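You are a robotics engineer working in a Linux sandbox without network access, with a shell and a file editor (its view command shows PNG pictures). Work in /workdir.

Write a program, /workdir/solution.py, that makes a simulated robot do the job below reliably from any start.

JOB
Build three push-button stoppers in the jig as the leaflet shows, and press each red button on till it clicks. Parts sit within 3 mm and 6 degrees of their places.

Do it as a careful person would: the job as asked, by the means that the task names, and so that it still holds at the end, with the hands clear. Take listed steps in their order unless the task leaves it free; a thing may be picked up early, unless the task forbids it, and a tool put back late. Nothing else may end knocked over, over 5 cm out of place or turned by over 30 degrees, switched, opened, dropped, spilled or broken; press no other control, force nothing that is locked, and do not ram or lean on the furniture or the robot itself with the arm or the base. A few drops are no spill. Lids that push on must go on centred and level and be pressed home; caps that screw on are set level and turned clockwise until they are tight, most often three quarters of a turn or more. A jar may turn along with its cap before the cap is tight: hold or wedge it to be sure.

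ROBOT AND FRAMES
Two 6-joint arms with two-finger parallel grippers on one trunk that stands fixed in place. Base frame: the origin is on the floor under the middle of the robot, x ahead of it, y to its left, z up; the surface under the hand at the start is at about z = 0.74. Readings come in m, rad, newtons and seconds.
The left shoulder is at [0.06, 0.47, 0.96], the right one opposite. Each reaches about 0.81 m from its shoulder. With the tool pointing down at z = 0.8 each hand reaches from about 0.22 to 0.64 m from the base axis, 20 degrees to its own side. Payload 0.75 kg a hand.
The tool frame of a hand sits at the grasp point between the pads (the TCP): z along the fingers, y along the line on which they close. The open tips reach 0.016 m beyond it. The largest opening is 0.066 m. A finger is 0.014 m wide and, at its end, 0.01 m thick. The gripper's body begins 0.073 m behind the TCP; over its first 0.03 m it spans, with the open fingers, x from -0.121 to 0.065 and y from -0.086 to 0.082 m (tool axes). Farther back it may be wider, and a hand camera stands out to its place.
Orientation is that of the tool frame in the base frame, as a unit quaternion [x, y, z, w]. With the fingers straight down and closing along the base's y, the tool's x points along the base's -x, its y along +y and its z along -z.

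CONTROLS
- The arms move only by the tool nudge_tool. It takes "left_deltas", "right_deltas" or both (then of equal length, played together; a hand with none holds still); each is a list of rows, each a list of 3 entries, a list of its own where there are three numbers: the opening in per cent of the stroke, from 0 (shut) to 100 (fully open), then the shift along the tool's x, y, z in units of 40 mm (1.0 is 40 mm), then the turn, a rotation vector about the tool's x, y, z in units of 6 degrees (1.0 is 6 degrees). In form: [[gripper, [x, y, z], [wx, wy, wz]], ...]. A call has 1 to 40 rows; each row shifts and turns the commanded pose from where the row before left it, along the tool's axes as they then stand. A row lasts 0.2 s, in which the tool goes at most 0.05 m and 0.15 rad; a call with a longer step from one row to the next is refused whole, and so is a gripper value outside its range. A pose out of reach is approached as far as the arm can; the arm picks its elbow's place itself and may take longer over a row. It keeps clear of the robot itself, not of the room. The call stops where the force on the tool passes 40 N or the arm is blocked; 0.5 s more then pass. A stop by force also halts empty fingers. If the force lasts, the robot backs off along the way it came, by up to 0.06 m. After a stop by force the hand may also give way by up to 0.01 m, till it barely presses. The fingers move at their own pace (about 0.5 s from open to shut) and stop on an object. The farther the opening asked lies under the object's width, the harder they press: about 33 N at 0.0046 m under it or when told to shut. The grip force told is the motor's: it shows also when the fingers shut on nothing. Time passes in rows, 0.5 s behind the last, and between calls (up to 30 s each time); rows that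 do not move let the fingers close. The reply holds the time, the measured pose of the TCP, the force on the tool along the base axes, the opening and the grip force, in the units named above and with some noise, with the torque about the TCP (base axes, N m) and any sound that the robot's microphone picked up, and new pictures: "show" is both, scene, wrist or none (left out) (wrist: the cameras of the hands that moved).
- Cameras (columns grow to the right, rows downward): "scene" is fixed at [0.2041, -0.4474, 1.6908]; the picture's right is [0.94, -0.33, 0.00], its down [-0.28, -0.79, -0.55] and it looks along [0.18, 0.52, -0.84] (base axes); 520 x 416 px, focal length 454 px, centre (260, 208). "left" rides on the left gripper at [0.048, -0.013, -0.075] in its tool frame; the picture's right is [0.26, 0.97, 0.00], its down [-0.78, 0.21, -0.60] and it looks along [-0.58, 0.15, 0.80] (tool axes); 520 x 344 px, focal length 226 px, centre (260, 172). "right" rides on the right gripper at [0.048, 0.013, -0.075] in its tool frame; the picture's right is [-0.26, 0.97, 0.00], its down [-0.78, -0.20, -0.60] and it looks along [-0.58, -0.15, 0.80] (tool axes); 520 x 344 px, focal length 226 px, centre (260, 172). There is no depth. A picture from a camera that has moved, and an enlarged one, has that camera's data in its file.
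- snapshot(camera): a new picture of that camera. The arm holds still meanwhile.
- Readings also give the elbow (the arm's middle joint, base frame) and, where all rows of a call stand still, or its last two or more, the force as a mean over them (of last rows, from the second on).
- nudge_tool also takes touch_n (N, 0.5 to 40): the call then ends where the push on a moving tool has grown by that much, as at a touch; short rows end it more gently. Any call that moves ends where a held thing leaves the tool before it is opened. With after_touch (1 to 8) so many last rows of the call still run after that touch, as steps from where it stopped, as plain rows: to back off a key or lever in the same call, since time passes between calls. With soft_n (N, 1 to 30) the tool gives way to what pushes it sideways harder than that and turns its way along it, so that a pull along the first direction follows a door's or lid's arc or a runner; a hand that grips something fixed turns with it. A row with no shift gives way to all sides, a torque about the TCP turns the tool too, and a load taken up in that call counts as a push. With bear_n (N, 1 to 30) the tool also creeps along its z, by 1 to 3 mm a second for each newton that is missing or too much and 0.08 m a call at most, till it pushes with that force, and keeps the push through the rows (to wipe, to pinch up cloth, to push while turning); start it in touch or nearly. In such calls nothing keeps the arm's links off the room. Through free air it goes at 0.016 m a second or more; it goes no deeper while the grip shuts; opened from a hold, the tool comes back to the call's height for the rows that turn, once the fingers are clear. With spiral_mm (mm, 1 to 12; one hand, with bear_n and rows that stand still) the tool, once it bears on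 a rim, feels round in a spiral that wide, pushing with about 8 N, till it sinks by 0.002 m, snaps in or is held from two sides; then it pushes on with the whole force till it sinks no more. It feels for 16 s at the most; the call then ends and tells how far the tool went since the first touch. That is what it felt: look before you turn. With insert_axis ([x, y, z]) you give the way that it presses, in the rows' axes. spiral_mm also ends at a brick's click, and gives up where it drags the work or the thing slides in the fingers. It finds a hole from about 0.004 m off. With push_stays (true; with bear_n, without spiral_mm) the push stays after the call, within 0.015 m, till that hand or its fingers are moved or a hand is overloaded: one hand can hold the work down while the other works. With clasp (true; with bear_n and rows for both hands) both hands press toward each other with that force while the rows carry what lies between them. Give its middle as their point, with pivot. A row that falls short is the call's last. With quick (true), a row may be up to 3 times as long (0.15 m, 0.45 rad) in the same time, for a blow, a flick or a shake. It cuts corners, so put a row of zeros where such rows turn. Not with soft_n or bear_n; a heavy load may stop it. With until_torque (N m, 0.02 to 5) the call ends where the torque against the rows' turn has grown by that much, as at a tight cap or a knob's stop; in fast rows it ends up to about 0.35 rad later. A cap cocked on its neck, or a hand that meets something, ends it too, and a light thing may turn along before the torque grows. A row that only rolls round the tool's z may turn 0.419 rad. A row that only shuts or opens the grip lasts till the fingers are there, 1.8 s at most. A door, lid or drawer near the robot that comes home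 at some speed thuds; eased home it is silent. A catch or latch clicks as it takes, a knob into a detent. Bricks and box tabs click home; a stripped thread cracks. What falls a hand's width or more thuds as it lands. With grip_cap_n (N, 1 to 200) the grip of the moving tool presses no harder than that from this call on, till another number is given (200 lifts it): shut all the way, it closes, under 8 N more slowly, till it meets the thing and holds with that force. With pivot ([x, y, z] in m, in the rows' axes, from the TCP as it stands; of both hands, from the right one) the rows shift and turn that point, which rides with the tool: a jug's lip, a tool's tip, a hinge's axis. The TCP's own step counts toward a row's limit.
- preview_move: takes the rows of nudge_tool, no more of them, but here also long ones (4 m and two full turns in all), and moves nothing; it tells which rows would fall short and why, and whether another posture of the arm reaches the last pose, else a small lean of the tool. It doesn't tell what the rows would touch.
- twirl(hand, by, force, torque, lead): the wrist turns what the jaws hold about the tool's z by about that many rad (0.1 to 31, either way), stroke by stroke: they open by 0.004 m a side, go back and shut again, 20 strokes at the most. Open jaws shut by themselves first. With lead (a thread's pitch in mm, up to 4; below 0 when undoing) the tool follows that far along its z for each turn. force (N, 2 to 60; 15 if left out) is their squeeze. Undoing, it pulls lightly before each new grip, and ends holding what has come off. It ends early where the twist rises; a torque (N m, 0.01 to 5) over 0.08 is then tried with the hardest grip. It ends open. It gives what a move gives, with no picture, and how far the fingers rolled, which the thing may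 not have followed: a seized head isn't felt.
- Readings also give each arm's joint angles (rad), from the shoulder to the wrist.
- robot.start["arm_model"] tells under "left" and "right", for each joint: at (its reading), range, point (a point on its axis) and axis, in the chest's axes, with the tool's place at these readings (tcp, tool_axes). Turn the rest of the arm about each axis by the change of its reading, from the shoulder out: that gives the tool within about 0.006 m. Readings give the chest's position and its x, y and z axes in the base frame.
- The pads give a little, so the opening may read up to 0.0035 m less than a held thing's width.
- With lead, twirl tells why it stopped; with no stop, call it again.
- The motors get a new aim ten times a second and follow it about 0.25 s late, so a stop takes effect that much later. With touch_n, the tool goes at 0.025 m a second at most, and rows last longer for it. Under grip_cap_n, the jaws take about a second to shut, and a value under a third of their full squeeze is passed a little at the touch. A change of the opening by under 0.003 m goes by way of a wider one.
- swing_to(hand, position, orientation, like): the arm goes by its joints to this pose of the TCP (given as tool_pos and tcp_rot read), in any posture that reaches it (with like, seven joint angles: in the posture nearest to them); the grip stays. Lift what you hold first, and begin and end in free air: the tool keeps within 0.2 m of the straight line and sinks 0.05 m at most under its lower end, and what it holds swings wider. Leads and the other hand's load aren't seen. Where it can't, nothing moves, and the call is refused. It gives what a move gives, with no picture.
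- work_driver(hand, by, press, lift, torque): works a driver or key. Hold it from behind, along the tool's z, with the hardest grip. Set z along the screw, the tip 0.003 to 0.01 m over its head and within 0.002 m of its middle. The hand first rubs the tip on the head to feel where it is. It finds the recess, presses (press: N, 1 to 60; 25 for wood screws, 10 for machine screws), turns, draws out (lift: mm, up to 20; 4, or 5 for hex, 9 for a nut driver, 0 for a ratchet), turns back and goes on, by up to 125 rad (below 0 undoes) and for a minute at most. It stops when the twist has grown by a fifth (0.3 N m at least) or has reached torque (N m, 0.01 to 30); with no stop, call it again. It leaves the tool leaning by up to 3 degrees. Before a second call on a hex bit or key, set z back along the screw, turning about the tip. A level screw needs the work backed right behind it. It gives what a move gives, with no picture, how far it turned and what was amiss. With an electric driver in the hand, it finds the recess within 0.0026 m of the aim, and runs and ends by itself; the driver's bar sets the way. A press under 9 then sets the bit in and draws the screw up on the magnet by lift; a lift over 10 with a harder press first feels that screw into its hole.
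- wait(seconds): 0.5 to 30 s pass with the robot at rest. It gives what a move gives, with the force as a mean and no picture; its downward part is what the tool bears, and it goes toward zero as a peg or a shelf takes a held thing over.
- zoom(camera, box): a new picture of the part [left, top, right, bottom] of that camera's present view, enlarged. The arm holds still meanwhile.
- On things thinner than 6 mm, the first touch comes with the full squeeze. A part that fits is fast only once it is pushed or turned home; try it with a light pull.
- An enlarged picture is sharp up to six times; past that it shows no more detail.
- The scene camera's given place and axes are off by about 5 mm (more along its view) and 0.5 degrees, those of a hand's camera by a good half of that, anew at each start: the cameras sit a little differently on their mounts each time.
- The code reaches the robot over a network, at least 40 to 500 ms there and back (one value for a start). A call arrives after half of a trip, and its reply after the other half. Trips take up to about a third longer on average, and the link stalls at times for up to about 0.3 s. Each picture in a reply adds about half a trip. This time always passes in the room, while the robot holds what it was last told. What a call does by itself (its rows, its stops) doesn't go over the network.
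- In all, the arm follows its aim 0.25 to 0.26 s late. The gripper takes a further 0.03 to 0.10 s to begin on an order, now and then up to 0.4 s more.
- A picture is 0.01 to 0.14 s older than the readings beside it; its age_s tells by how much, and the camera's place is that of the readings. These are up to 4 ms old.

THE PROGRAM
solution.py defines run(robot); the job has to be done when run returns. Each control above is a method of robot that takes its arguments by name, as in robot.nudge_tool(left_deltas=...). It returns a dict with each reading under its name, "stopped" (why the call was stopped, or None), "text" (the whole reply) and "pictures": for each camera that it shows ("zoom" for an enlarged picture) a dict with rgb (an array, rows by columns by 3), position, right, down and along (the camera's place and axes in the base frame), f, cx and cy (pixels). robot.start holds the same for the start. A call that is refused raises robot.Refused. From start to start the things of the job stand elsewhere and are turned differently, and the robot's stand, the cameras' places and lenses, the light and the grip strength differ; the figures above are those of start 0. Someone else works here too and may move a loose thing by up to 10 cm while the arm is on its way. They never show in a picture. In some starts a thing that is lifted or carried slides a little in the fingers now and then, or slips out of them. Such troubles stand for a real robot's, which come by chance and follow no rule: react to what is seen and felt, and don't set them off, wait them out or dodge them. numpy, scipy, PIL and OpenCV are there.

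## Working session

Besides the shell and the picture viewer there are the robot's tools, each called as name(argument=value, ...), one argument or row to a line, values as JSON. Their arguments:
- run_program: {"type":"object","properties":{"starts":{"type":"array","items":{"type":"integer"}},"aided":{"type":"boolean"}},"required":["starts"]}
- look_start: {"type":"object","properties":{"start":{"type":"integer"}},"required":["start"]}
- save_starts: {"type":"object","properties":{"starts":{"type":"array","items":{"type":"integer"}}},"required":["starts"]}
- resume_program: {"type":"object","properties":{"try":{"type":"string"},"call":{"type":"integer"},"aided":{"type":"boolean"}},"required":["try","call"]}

Start 0 reads:
clock: 0.0
left_tool_pos: [0.3598, 0.2125, 1.0438]
left_tcp_rot: [0.002, 1.0, 0.006, -0.008]
left_force: [0.1, -0.5, -0.2]
left_torque: [-0.02, 0.02, 0.02]
left_grip_width: 0.066
left_gripper_force: 0.0
left_joint angles: [0.709, 0.136, 0.0, 1.454, 0.002, 1.573, 0.705]
left_elbow: [0.136, 0.4055, 1.2512]
right_tool_pos: [0.2796, -0.0666, 0.9566]
right_tcp_rot: [-0.003, 1.0, -0.01, -0.005]
right_force: [0.1, 0.3, 0.7]
right_torque: [0.04, 0.0, 0.03]
right_grip_width: 0.0658
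right_gripper_force: 0.1
right_joint angles: [1.072, 0.391, 0.0, 1.375, 0.0, 1.398, 1.066]
right_elbow: [0.1419, -0.32, 1.2158]
chest position: [-0.0002, 0.0001, 0.9602]
chest axes: [[1.0, 0.0004, 0.0], [-0.0004, 1.0, 0.0], [0.0, 0.0, 1.0]]
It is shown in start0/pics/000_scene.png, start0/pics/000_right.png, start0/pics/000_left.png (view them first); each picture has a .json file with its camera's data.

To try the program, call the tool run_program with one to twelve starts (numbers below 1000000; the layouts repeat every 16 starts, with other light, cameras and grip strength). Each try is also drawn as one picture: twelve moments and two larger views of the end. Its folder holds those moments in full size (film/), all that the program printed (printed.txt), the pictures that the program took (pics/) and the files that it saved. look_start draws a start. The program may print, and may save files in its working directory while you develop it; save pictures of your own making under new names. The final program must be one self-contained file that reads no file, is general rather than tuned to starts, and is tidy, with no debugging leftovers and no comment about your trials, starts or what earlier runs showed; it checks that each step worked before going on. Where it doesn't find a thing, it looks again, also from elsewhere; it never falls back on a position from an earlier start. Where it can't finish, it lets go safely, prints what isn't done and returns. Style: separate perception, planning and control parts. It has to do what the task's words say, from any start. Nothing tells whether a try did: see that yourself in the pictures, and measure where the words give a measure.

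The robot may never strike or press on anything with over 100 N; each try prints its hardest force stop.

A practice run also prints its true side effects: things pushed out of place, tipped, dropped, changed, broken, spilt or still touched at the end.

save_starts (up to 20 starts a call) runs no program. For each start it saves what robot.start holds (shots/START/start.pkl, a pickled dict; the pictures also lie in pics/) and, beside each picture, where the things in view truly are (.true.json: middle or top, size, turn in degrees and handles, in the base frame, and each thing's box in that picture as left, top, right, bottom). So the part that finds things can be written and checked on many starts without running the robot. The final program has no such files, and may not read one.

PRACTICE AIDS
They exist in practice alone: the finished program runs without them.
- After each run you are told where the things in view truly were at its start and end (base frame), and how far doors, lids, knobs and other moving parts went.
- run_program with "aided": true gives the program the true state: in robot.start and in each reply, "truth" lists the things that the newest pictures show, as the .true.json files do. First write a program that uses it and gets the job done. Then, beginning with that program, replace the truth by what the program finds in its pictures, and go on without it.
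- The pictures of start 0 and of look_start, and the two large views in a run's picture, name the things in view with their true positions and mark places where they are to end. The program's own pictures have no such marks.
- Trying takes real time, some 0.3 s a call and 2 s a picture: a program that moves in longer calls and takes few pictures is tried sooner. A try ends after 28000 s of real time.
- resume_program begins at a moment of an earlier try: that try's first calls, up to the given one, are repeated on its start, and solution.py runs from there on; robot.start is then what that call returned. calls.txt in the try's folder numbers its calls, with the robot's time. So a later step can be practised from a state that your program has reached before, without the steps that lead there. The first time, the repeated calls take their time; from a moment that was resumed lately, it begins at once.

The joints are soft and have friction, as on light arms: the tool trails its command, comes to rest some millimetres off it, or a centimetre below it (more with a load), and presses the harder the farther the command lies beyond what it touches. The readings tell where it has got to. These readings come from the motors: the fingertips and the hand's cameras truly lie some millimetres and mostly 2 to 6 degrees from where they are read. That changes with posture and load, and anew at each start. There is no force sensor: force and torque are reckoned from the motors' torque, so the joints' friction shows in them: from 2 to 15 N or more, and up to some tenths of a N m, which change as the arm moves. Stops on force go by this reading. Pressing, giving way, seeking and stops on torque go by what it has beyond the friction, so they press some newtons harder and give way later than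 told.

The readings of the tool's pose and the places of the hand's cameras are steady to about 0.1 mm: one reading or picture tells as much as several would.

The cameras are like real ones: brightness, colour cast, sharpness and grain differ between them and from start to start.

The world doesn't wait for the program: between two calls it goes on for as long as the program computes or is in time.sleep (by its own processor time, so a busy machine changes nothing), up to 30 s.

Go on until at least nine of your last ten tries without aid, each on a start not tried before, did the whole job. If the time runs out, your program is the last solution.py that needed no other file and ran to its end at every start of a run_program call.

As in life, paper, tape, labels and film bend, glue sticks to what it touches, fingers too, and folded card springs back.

```bash
cd /workdir; ls -laR . | head -100; for f in start0/pics/*.json; do echo $f; cat $f; echo; done; nproc; free -g; python3 -c "import cv2, scipy, numpy; print(cv2.__version__, scipy.__version__, numpy.__version__)"
```

```text
.:
total 16
drwxr-xr-x  4 agent agent 4096 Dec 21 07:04 .
drwxr-xr-x 22 root  root  4096 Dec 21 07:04 ..
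drwxr-xr-x  2 agent agent 4096 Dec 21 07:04 pics
drwxr-xr-x  3 agent agent 4096 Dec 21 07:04 start0

./pics:
total 8
drwxr-xr-x 2 agent agent 4096 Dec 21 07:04 .
drwxr-xr-x 4 agent agent 4096 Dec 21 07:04 ..

./start0:
total 12
drwxr-xr-x 3 agent agent 4096 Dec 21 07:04 .
drwxr-xr-x 4 agent agent 4096 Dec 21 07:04 ..
drwxr-xr-x 2 agent agent 4096 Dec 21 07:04 pics

./start0/pics:
total 808
drwxr-xr-x 2 agent agent   4096 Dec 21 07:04 .
drwxr-xr-x 3 agent agent   4096 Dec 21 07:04 ..
-rw-r--r-- 1 agent agent    197 Jan  1  1970 000_left.json
-rw-r--r-- 1 agent agent 246645 Jan  1  1970 000_left.png
-rw-r--r-- 1 agent agent    200 Jan  1  1970 000_right.json
-rw-r--r-- 1 agent agent 232615 Jan  1  1970 000_right.png
-rw-r--r-- 1 agent agent    195 Jan  1  1970 000_scene.json
-rw-r--r-- 1 agent agent 323367 Jan  1  1970 000_scene.png
start0/pics/000_left.json
{"position": [0.3131, 0.1982, 1.1193], "right": [-0.2516, 0.9677, 0.0174], "down": [0.7862, 0.1938, 0.5867], "along": [0.5644, 0.1614, -0.8096], "f": 225.9, "cx": 260.0, "cy": 172.0, "age_s": 0.03}
start0/pics/000_right.json
{"position": [0.2321, -0.0531, 1.0324], "right": [0.2523, 0.9675, -0.0209], "down": [0.7833, -0.1914, 0.5914], "along": [0.5682, -0.1655, -0.806], "f": 225.9, "cx": 260.0, "cy": 172.0, "age_s": 0.031}
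start0/pics/000_scene.json
{"position": [0.2041, -0.4474, 1.6908], "right": [0.944, -0.3299, 0.0], "down": [-0.2764, -0.7911, -0.5457], "along": [0.18, 0.5152, -0.838], "f": 454.3, "cx": 260.0, "cy": 208.0, "age_s": 0.048}
2
               total        used        free      shared  buff/cache   available
Mem:               3           0           3           0           0           3
Swap:              0           0           0
4.12.0 1.16.1 2.3.5
```

View /workdir/start0/pics/000_scene.png

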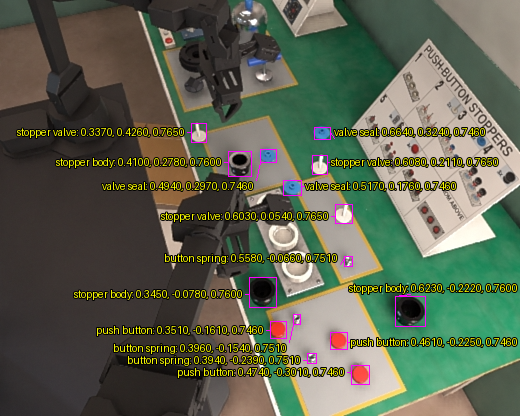

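View /workdir/start0/pics/000_right.png

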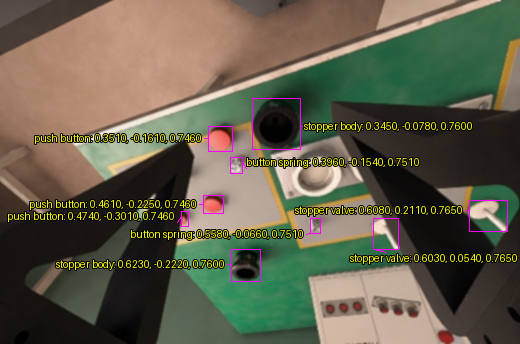

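View /workdir/start0/pics/000_left.png

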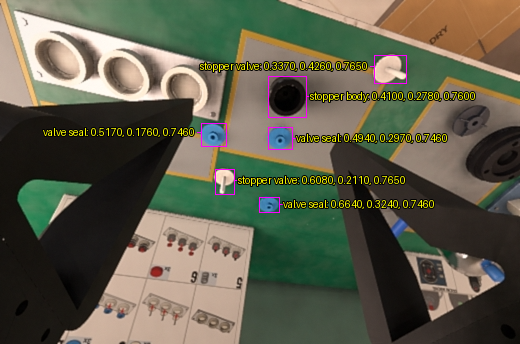

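save_starts(
  starts=[0,1,2,3,4,5,6,7,8,9,10,11,12,13,14,15],
)

```text
shots/0: start.pkl, pics/000_scene.true.json, pics/000_right.true.json, pics/000_left.true.json
shots/1: start.pkl, pics/000_scene.true.json, pics/000_right.true.json, pics/000_left.true.json
shots/2: start.pkl, pics/000_scene.true.json, pics/000_right.true.json, pics/000_left.true.json
shots/3: start.pkl, pics/000_scene.true.json, pics/000_right.true.json, pics/000_left.true.json
shots/4: start.pkl, pics/000_scene.true.json, pics/000_right.true.json, pics/000_left.true.json
shots/5: start.pkl, pics/000_scene.true.json, pics/000_right.true.json, pics/000_left.true.json
shots/6: start.pkl, pics/000_scene.true.json, pics/000_right.true.json, pics/000_left.true.json
shots/7: start.pkl, pics/000_scene.true.json, pics/000_right.true.json, pics/000_left.true.json
shots/8: start.pkl, pics/000_scene.true.json, pics/000_right.true.json, pics/000_left.true.json
shots/9: start.pkl, pics/000_scene.true.json, pics/000_right.true.json, pics/000_left.true.json
shots/10: start.pkl, pics/000_scene.true.json, pics/000_right.true.json, pics/000_left.true.json
shots/11: start.pkl, pics/000_scene.true.json, pics/000_right.true.json, pics/000_left.true.json
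shots/12: start.pkl, pics/000_scene.true.json, pics/000_right.true.json, pics/000_left.true.json
shots/13: start.pkl, pics/000_scene.true.json, pics/000_right.true.json, pics/000_left.true.json
shots/14: start.pkl, pics/000_scene.true.json, pics/000_right.true.json, pics/000_left.true.json
shots/15: start.pkl, pics/000_scene.true.json, pics/000_right.true.json, pics/000_left.true.json
```

```bash
cd /workdir; cat > solution.py <<'EOF'
import numpy as np, pickle
def run(robot):
    s = robot.start
    for k, v in s.items():
        if k != 'pictures':
            print(k, v)
    robot.zoom(camera='scene', box=[340, 30, 520, 270])
    robot.zoom(camera='scene', box=[360, 40, 460, 140])
    robot.zoom(camera='scene', box=[420, 70, 520, 170])
    robot.zoom(camera='scene', box=[350, 110, 450, 210])
    robot.zoom(camera='scene', box=[400, 150, 500, 250])
    robot.zoom(camera='scene', box=[240, 190, 340, 290])
    robot.zoom(camera='left', box=[60, 200, 260, 344])
    r = robot.zoom(camera='left', box=[180, 50, 340, 210])
    print(r['text'])
    r = robot.zoom(camera='right', box=[180, 90, 340, 230])
EOF
```

```text
(no output)
```

run_program(
  starts=[0],
  aided=true,
)

```text
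start 0: the program ran to its end; ended at 2 s after 9 calls; force stops 0; side effects: none; picture: runs/002_start0/film.png
truly, at the start (base frame, m): stopper valve middle [0.337, 0.426, 0.765], turned 36.0 degrees; valve seal middle [0.517, 0.176, 0.746], turned -111.0 degrees; stopper body middle [0.41, 0.278, 0.76], turned 9.0 degrees; button spring middle [0.396, -0.154, 0.751], turned -143.0 degrees; stopper valve middle [0.608, 0.211, 0.765], turned -72.0 degrees; valve seal middle [0.664, 0.324, 0.746], turned 94.0 degrees; stopper body middle [0.345, -0.078, 0.76], turned -3.0 degrees; button spring middle [0.558, -0.066, 0.751], turned 16.0 degrees; stopper valve middle [0.603, 0.054, 0.765], turned 33.0 degrees; valve seal middle [0.494, 0.297, 0.746], turned -173.0 degrees; stopper body middle [0.623, -0.222, 0.76], turned 177.0 degrees; button spring middle [0.394, -0.239, 0.751], turned -16.0 degrees; push button middle [0.351, -0.161, 0.746], turned -99.0 degrees; push button middle [0.461, -0.225, 0.746], turned 172.0 degrees; push button middle [0.474, -0.301, 0.746], turned -73.0 degrees
truly, at the end (base frame, m): stopper valve middle [0.337, 0.426, 0.765], turned 36.0 degrees; valve seal middle [0.517, 0.176, 0.746], turned -111.0 degrees; stopper body middle [0.41, 0.278, 0.76], turned 9.0 degrees; button spring middle [0.396, -0.154, 0.751], turned -143.0 degrees; stopper valve middle [0.608, 0.211, 0.765], turned -72.0 degrees; valve seal middle [0.664, 0.324, 0.746], turned 94.0 degrees; stopper body middle [0.345, -0.078, 0.76], turned -3.0 degrees; button spring middle [0.558, -0.066, 0.751], turned 16.0 degrees; stopper valve middle [0.603, 0.054, 0.765], turned 33.0 degrees; valve seal middle [0.494, 0.297, 0.746], turned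 -173.0 degrees; stopper body middle [0.623, -0.222, 0.76], turned 177.0 degrees; button spring middle [0.394, -0.239, 0.751], turned -16.0 degrees; push button middle [0.351, -0.161, 0.746], turned -99.0 degrees; push button middle [0.461, -0.225, 0.746], turned 172.0 degrees; push button middle [0.474, -0.301, 0.746], turned -73.0 degrees
yaw': 33.0, 'tilt': 0, 'foot_top_z': [0.74, 0.791]}, {'name': 'valve seal', 'centre': [0.494, 0.297, 0.746], 'size': [0.045, 0.043, 0.012], 'yaw': -173.0, 'tilt': 0, 'foot_top_z': [0.74, 0.751]}, {'name': 'stopper body', 'centre': [0.623, -0.222, 0.76], 'size': [0.058, 0.058, 0.04], 'yaw': 177.0, 'tilt': 0, 'foot_top_z': [0.74, 0.78]}, {'name': 'button spring', 'centre': [0.394, -0.239, 0.751], 'size': [0.016, 0.015, 0.022], 'yaw': -16.0, 'tilt': 0, 'foot_top_z': [0.74, 0.762]}, {'name': 'push button', 'centre': [0.351, -0.161, 0.746], 'size': [0.033, 0.033, 0.012], 'yaw': -99.0, 'tilt': 0, 'foot_top_z': [0.74, 0.752]}, {'name': 'push button', 'centre': [0.461, -0.225, 0.746], 'size': [0.033, 0.033, 0.012], 'yaw': 172.0, 'tilt': 0, 'foot_top_z': [0.74, 0.752]}, {'name': 'push button', 'centre': [0.474, -0.301, 0.746], 'size': [0.033, 0.033, 0.012], 'yaw': -73.0, 'tilt': 0, 'foot_top_z': [0.74, 0.752]}]
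arm_model {'left': {'at': [0.70948, 0.13526, 0.0, 1.45473, 0.00122, 1.57219, 0.70546], 'range': [[-3.05433, 3.05433], [-1.81514, 1.22173], [0.0, 0.0], [0.03491, 3.10669], [-3.05433, 3.05433], [-1.8326, 2.19911], [-3.05433, 3.05433]], 'point': [[0.06, 0.47, -0.0481], [0.06, 0.47, 0.0], [0.06, 0.47, 0.0], [0.1355, 0.4052, 0.2892], [0.2872, 0.275, 0.2854], [0.363, 0.2098, 0.2835], [0.3613, 0.2111, 0.1787]], 'axis': [[0.0, 0.0, -1.0], [0.6514, 0.7587, 0.0], [0.0, 0.0, 0.0], [0.6514, 0.7587, 0.0], [-0.7586, 0.6513, 0.0192], [0.6514, 0.7588, -0.0013], [0.0164, -0.0124, 0.9998]], 'slides': [False, False, False, False, False, False, False], 'tcp': [0.3598, 0.2123, 0.0838], 'tool_axes': [[-0.9999, 0.003, 0.0156], [0.0032, 0.9999, 0.0124], [-0.0156, 0.0124, -0.9998]]}, 'right': {'at': [1.07163, 0.39148, 0.0, 1.37532, 0.00035, 1.39783, 1.0657], 'range': [[-3.05433, 3.05433], [-1.81514, 1.22173], [0.0, 0.0], [0.03491, 3.10669], [-3.05433, 3.05433], [-1.8326, 2.19911], [-3.05433, 3.05433]], 'point': [[0.06, -0.47, -0.048], [0.06, -0.47, 0.0], [0.06, -0.47, 0.0], [0.1411, -0.3212, 0.2546], [0.235, -0.1489, 0.2156], [0.282, -0.0628, 0.1962], [0.2808, -0.0649, 0.0915]], 'axis': [[0.0, 0.0, 1.0], [-0.878, 0.4786, 0.0], [0.0, 0.0, 0.0], [-0.878, 0.4786, 0.0], [0.4695, 0.8612, -0.1947], [-0.878, 0.4787, 0.0004], [-0.0113, -0.02, -0.9997]], 'slides': [False, False, False, False, False, False, False], 'tcp': [0.2798, -0.0668, -0.0035], 'tool_axes': [[-0.9999, -0.0051, 0.0106], [-0.0053, 0.9998, -0.0199], [-0.0105, -0.02, -0.9997]]}}
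2.15 times; it has an f, cx and cy of its own
```

```bash
cd /workdir; ls -R runs/002_start0; cat runs/002_start0/calls.txt; head -c 5000 runs/002_start0/printed.txt; echo; cat shots/0/pics/000_scene.true.json | head -c 3000
```

```text
runs/002_start0:
calls.txt
film
film.png
pics
printed.txt
solution.py

runs/002_start0/film:
00_0s.png
01_0s.png
02_0s.png
03_0s.png
04_0s.png
05_0s.png
06_2s.png
07_2s.png
08_2s.png
09_2s.png
10_2s.png
11_2s.png

runs/002_start0/pics:
000_left.json
000_left.png
000_right.json
000_right.png
000_scene.json
000_scene.png
001_zoom.json
001_zoom.png
002_zoom.json
002_zoom.png
003_zoom.json
003_zoom.png
004_zoom.json
004_zoom.png
005_zoom.json
005_zoom.png
006_zoom.json
006_zoom.png
007_zoom.json
007_zoom.png
008_zoom.json
008_zoom.png
009_zoom.json
009_zoom.png
1 0.1 s zoom
2 0.3 s zoom
3 0.5 s zoom
4 0.7 s zoom
5 0.9 s zoom
6 1.1 s zoom
7 1.3 s zoom
8 1.5 s zoom
9 1.8 s zoom
stopped None
text clock: 0.0
left_tool_pos: [0.3598, 0.2125, 1.0438]
left_tcp_rot: [0.002, 1.0, 0.006, -0.008]
left_force: [0.1, -0.5, -0.2]
left_torque: [-0.02, 0.02, 0.02]
left_grip_width: 0.066
left_gripper_force: 0.0
left_joint angles: [0.709, 0.136, 0.0, 1.454, 0.002, 1.573, 0.705]
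left_elbow: [0.136, 0.4055, 1.2512]
right_tool_pos: [0.2796, -0.0666, 0.9566]
right_tcp_rot: [-0.003, 1.0, -0.01, -0.005]
right_force: [0.1, 0.3, 0.7]
right_torque: [0.04, 0.0, 0.03]
right_grip_width: 0.0658
right_gripper_force: 0.1
right_joint angles: [1.072, 0.391, 0.0, 1.375, 0.0, 1.398, 1.066]
right_elbow: [0.1419, -0.32, 1.2158]
chest position: [-0.0002, 0.0001, 0.9602]
chest axes: [[1.0, 0.0004, 0.0], [-0.0004, 1.0, 0.0], [0.0, 0.0, 1.0]]
clock 0.0
left_tool_pos [0.3598, 0.2125, 1.0438]
left_tcp_rot [0.002, 1.0, 0.006, -0.008]
left_force [0.1, -0.5, -0.2]
left_torque [-0.02, 0.02, 0.02]
left_grip_width 0.066
left_gripper_force 0.0
left_joint angles [0.709, 0.136, 0.0, 1.454, 0.002, 1.573, 0.705]
left_elbow [0.136, 0.4055, 1.2512]
right_tool_pos [0.2796, -0.0666, 0.9566]
right_tcp_rot [-0.003, 1.0, -0.01, -0.005]
right_force [0.1, 0.3, 0.7]
right_torque [0.04, 0.0, 0.03]
right_grip_width 0.0658
right_gripper_force 0.1
right_joint angles [1.072, 0.391, 0.0, 1.375, 0.0, 1.398, 1.066]
right_elbow [0.1419, -0.32, 1.2158]
chest position [-0.0002, 0.0001, 0.9602]
chest axes [[1.0, 0.0004, 0.0], [-0.0004, 1.0, 0.0], [0.0, 0.0, 1.0]]
truth [{'name': 'stopper valve', 'centre': [0.337, 0.426, 0.765], 'size': [0.041, 0.041, 0.051], 'yaw': 36.0, 'tilt': 0, 'foot_top_z': [0.74, 0.791]}, {'name': 'valve seal', 'centre': [0.517, 0.176, 0.746], 'size': [0.045, 0.043, 0.012], 'yaw': -111.0, 'tilt': 0, 'foot_top_z': [0.74, 0.751]}, {'name': 'stopper body', 'centre': [0.41, 0.278, 0.76], 'size': [0.058, 0.058, 0.04], 'yaw': 9.0, 'tilt': 0, 'foot_top_z': [0.74, 0.78]}, {'name': 'button spring', 'centre': [0.396, -0.154, 0.751], 'size': [0.016, 0.015, 0.022], 'yaw': -143.0, 'tilt': 0, 'foot_top_z': [0.74, 0.762]}, {'name': 'stopper valve', 'centre': [0.608, 0.211, 0.765], 'size': [0.041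, 0.041, 0.051], 'yaw': -72.0, 'tilt': 0, 'foot_top_z': [0.74, 0.791]}, {'name': 'valve seal', 'centre': [0.664, 0.324, 0.746], 'size': [0.045, 0.043, 0.012], 'yaw': 94.0, 'tilt': 0, 'foot_top_z': [0.74, 0.751]}, {'name': 'stopper body', 'centre': [0.345, -0.078, 0.76], 'size': [0.058, 0.058, 0.04], 'yaw': -3.0, 'tilt': 0, 'foot_top_z': [0.74, 0.78]}, {'name': 'button spring', 'centre': [0.558, -0.066, 0.751], 'size': [0.016, 0.015, 0.022], 'yaw': 16.0, 'tilt': 0, 'foot_top_z': [0.74, 0.762]}, {'name': 'stopper valve', 'centre': [0.603, 0.054, 0.765], 'size': [0.041, 0.041, 0.051], 'yaw': 33.0, 'tilt': 0, 'foot_top_z': [0.74, 0.791]}, {'name': 'valve seal', 'centre': [0.494, 0.297, 0.746], 'size': [0.045, 0.043, 0.012], 'yaw': -173.0, 'tilt': 0, 'foot_top_z': [0.74, 0.751]}, {'name': 'stopper body', 'centre': [0.623, -0.222, 0.76], 'size': [0.058, 0.058, 0.04], 'yaw': 177.0, 'tilt': 0, 'foot_top_z': [0.74, 0.78]}, {'name': 'button spring', 'centre': [0.394, -0.239, 0.751], 'size': [0.016, 0.015, 0.022], 'yaw': -16.0, 'tilt': 0, 'foot_top_z': [0.74, 0.762]}, {'name': 'push button', 'centre': [0.351, -0.161, 0.746], 'size': [0.033, 0.033, 0.012], 'yaw': -99.0, 'tilt': 0, 'foot_top_z': [0.74, 0.752]}, {'name': 'push button', 'centre': [0.461, -0.225, 0.746], 'size': [0.033, 0.033, 0.012], 'yaw': 172.0, 'tilt': 0, 'foot_top_z': [0.74, 0.752]}, {'name': 'push button', 'centre': [0.474, -0.301, 0.746], 'size': [0.033, 0.033, 0.012], 'yaw': -73.0, 'tilt': 0, 'foot_top_z': [0.74, 0.752]}]
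arm_model {'left': {'at': [0.70948, 0.13526, 0.0, 1.45473, 0.00122, 1.57219, 0.70546], 'range': [[-3.05433, 3.05433], [-1.81514, 1.22173], [0.0, 0.0], [0.03491, 3.10669], [-3.05433, 3.05433], [-1.8326, 2.19911], [-3.05433, 3.05433]], 'point': [[0.06, 0.47, -0.0481], [0.06, 0.47, 0.0], [0.06, 0.47, 0.0], [0.1355, 0.4052, 0.2892], [0.2872, 0.275, 0.2854], [0.363, 0.2098, 0.2835], [0.3613, 0.2111, 0.1787]], 'axis': [[0.0, 0.0, -1.0], [0.6514, 0.7587, 0.0], [0.0, 0.0, 0.0], [0.6514, 0.7587, 0.0], [-0.7586, 0.6513, 0.0192], [0.6514, 0.7588, -0.0013], [0.0164, -0.0124, 0.9998]], 'slides': [False, False, False, False, False, False, False], 'tcp': [0.3598, 0.2123, 0.0838], 'tool_axes': [[-0.9999, 0.003, 0.0156], [0.0032, 0.9999, 0.0124], [-0.0156, 0.0124, -0.9998]]}, 'right': {'at': [1.07163, 0.39148, 0.0, 1.37532, 0.00035, 1.39783, 1.0657], 'range': [[-3.05433, 3.05433], [-1.81514, 1.22173], [0.0, 0.0], [0.03491, 3.10669], [-3.05433, 3.05433], [-1.8326, 2.19911], [-3.05433, 3.05433]], 'point': [[0.06, -0.47, -0.048], [0.06, -0.47, 0.0], [0.06, -0.47, 0.0], [0.1411, -0.3212, 0.2546], [0.235, -0.1489, 0.2156], [0.282, -0.0628, 0.1962], [0.2808, -0.0649, 0.0915]], 'axis': [[0.0, 0.0, 1.0], [-0.878, 0.4786, 0.0], [0.0, 0.0, 0.0], [-0.878, 0.4786, 0.0], [0.4695, 0.8612, -0.1947], [-0.878, 0.4787, 0.0004], [-0.0113, -0.02, -0.9997]], 'slides': [False, False, False, False, False, False, False], '
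{"time_s": 0.0, "things": [{"name": "stopper valve", "centre": [0.337, 0.426, 0.765], "size": [0.041, 0.041, 0.051], "yaw": 36.0, "tilt": 0, "foot_top_z": [0.74, 0.791], "box": [191, 123, 206, 142]}, {"name": "valve seal", "centre": [0.517, 0.176, 0.746], "size": [0.045, 0.043, 0.012], "yaw": -111.0, "tilt": 0, "foot_top_z": [0.74, 0.751], "box": [283, 180, 301, 195]}, {"name": "stopper body", "centre": [0.41, 0.278, 0.76], "size": [0.058, 0.058, 0.04], "yaw": 9.0, "tilt": 0, "foot_top_z": [0.74, 0.78], "box": [228, 151, 251, 176]}, {"name": "button spring", "centre": [0.396, -0.154, 0.751], "size": [0.016, 0.015, 0.022], "yaw": -143.0, "tilt": 0, "foot_top_z": [0.74, 0.762], "box": [293, 314, 300, 324]}, {"name": "stopper valve", "centre": [0.608, 0.211, 0.765], "size": [0.041, 0.041, 0.051], "yaw": -72.0, "tilt": 0, "foot_top_z": [0.74, 0.791], "box": [312, 155, 327, 174]}, {"name": "valve seal", "centre": [0.664, 0.324, 0.746], "size": [0.045, 0.043, 0.012], "yaw": 94.0, "tilt": 0, "foot_top_z": [0.74, 0.751], "box": [314, 127, 330, 139]}, {"name": "stopper body", "centre": [0.345, -0.078, 0.76], "size": [0.058, 0.058, 0.04], "yaw": -3.0, "tilt": 0, "foot_top_z": [0.74, 0.78], "box": [249, 277, 276, 307]}, {"name": "button spring", "centre": [0.558, -0.066, 0.751], "size": [0.016, 0.015, 0.022], "yaw": 16.0, "tilt": 0, "foot_top_z": [0.74, 0.762], "box": [344, 256, 352, 266]}, {"name": "stopper valve", "centre": [0.603, 0.054, 0.765], "size": [0.041, 0.041, 0.051], "yaw": 33.0, "tilt": 0, "foot_top_z": [0.74, 0.791], "box": [335, 204, 352, 223]}, {"name": "valve seal", "centre": [0.494, 0.297, 0.746], "size": [0.045, 0.043, 0.012], "yaw": -173.0, "tilt": 0, "foot_top_z": [0.74, 0.751], "box": [260, 149, 276, 162]}, {"name": "stopper body", "centre": [0.623, -0.222, 0.76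], "size": [0.058, 0.058, 0.04], "yaw": 177.0, "tilt": 0, "foot_top_z": [0.74, 0.78], "box": [395, 296, 425, 326]}, {"name": "button spring", "centre": [0.394, -0.239, 0.751], "size": [0.016, 0.015, 0.022], "yaw": -16.0, "tilt": 0, "foot_top_z": [0.74, 0.762], "box": [307, 353, 316, 363]}, {"name": "push button", "centre": [0.351, -0.161, 0.746], "size": [0.033, 0.033, 0.012], "yaw": -99.0, "tilt": 0, "foot_top_z": [0.74, 0.752], "box": [270, 321, 286, 338]}, {"name": "push button", "centre": [0.461, -0.225, 0.746], "size": [0.033, 0.033, 0.012], "yaw": 172.0, "tilt": 0, "foot_top_z": [0.74, 0.752], "box": [330, 332, 347, 349]}, {"name": "push button", "centre": [0.474, -0.301, 0.746], "size": [0.033, 0.033, 0.012], "yaw": -73.0, "tilt": 0, "foot_top_z": [0.74, 0.752], "box": [351, 365, 369, 384]}]}
```

View /workdir/runs/002_start0/pics/001_zoom.png

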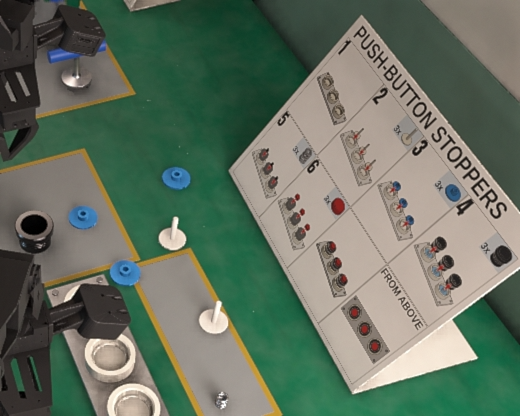

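View /workdir/runs/002_start0/pics/002_zoom.png

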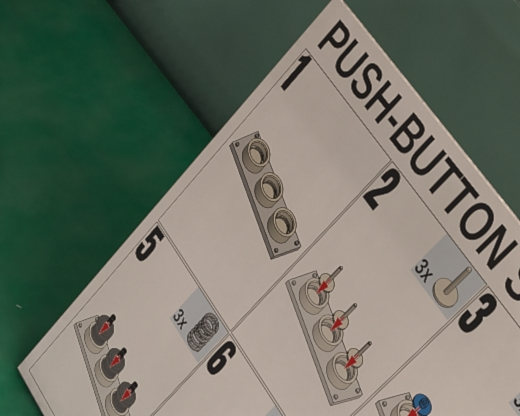

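View /workdir/runs/002_start0/pics/006_zoom.png

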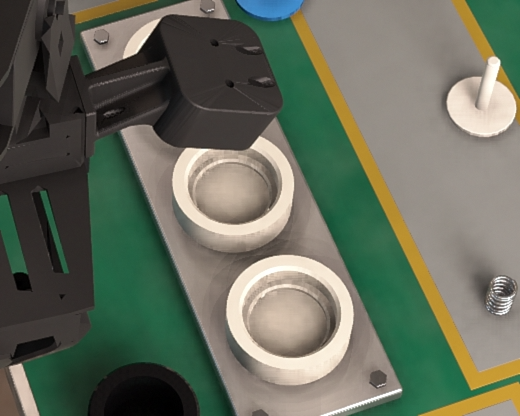

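View /workdir/runs/002_start0/pics/008_zoom.png

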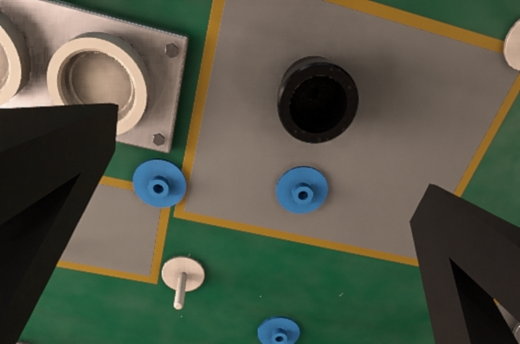

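View /workdir/runs/002_start0/pics/009_zoom.png

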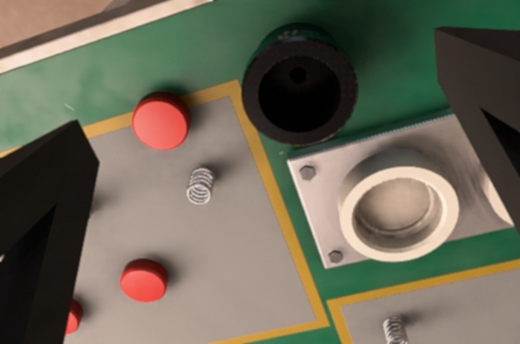

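View /workdir/runs/002_start0/film.png

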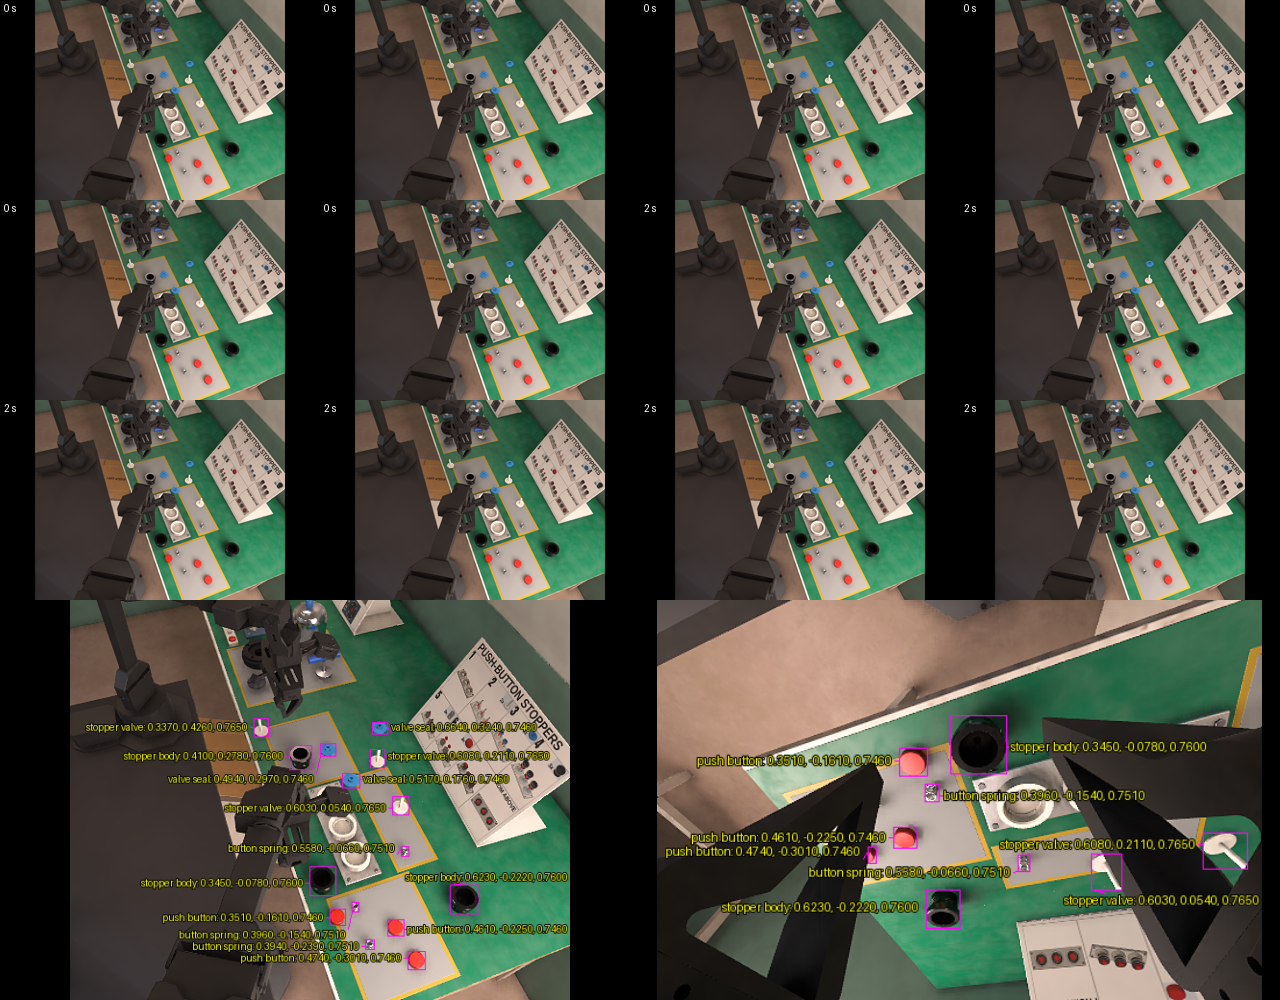

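```bash
cd /workdir; mkdir -p tmp; cat > mont.py <<'EOF'
import sys, cv2, numpy as np
def mont(files, out, cols=3, scale=1.0, label=True):
    ims=[cv2.imread(f) if isinstance(f,str) else f for f in files]
    ims=[cv2.resize(i,None,fx=scale,fy=scale,interpolation=cv2.INTER_AREA if scale<1 else cv2.INTER_CUBIC) for i in ims]
    h=max(i.shape[0] for i in ims); w=max(i.shape[1] for i in ims)
    rows=(len(ims)+cols-1)//cols
    M=np.zeros((rows*h,cols*w,3),np.uint8)
    for k,i in enumerate(ims):
        if label and isinstance(files[k],str):
            t=files[k].split('/')[-1][:-4] if 'shots' not in files[k] else files[k].split('/')[1]
            cv2.putText(i,t,(3,14),cv2.FONT_HERSHEY_SIMPLEX,0.5,(0,255,255),1)
        M[k//cols*h:k//cols*h+i.shape[0],k%cols*w:k%cols*w+i.shape[1]]=i
    cv2.imwrite(out,M)
if __name__=='__main__':
    mont(sys.argv[4:], sys.argv[1], int(sys.argv[2]), float(sys.argv[3]))
EOF
python3 mont.py tmp/a.png 2 1.3 runs/002_start0/pics/00[3457]_zoom.png
python3 mont.py tmp/b.png 3 1 shots/{1,2,3,4,5,6}/pics/000_scene.png
python3 mont.py tmp/c.png 3 1 shots/{7,8,9,10,11,12,13,14,15}/pics/000_scene.png
```

```text
(no output)
```

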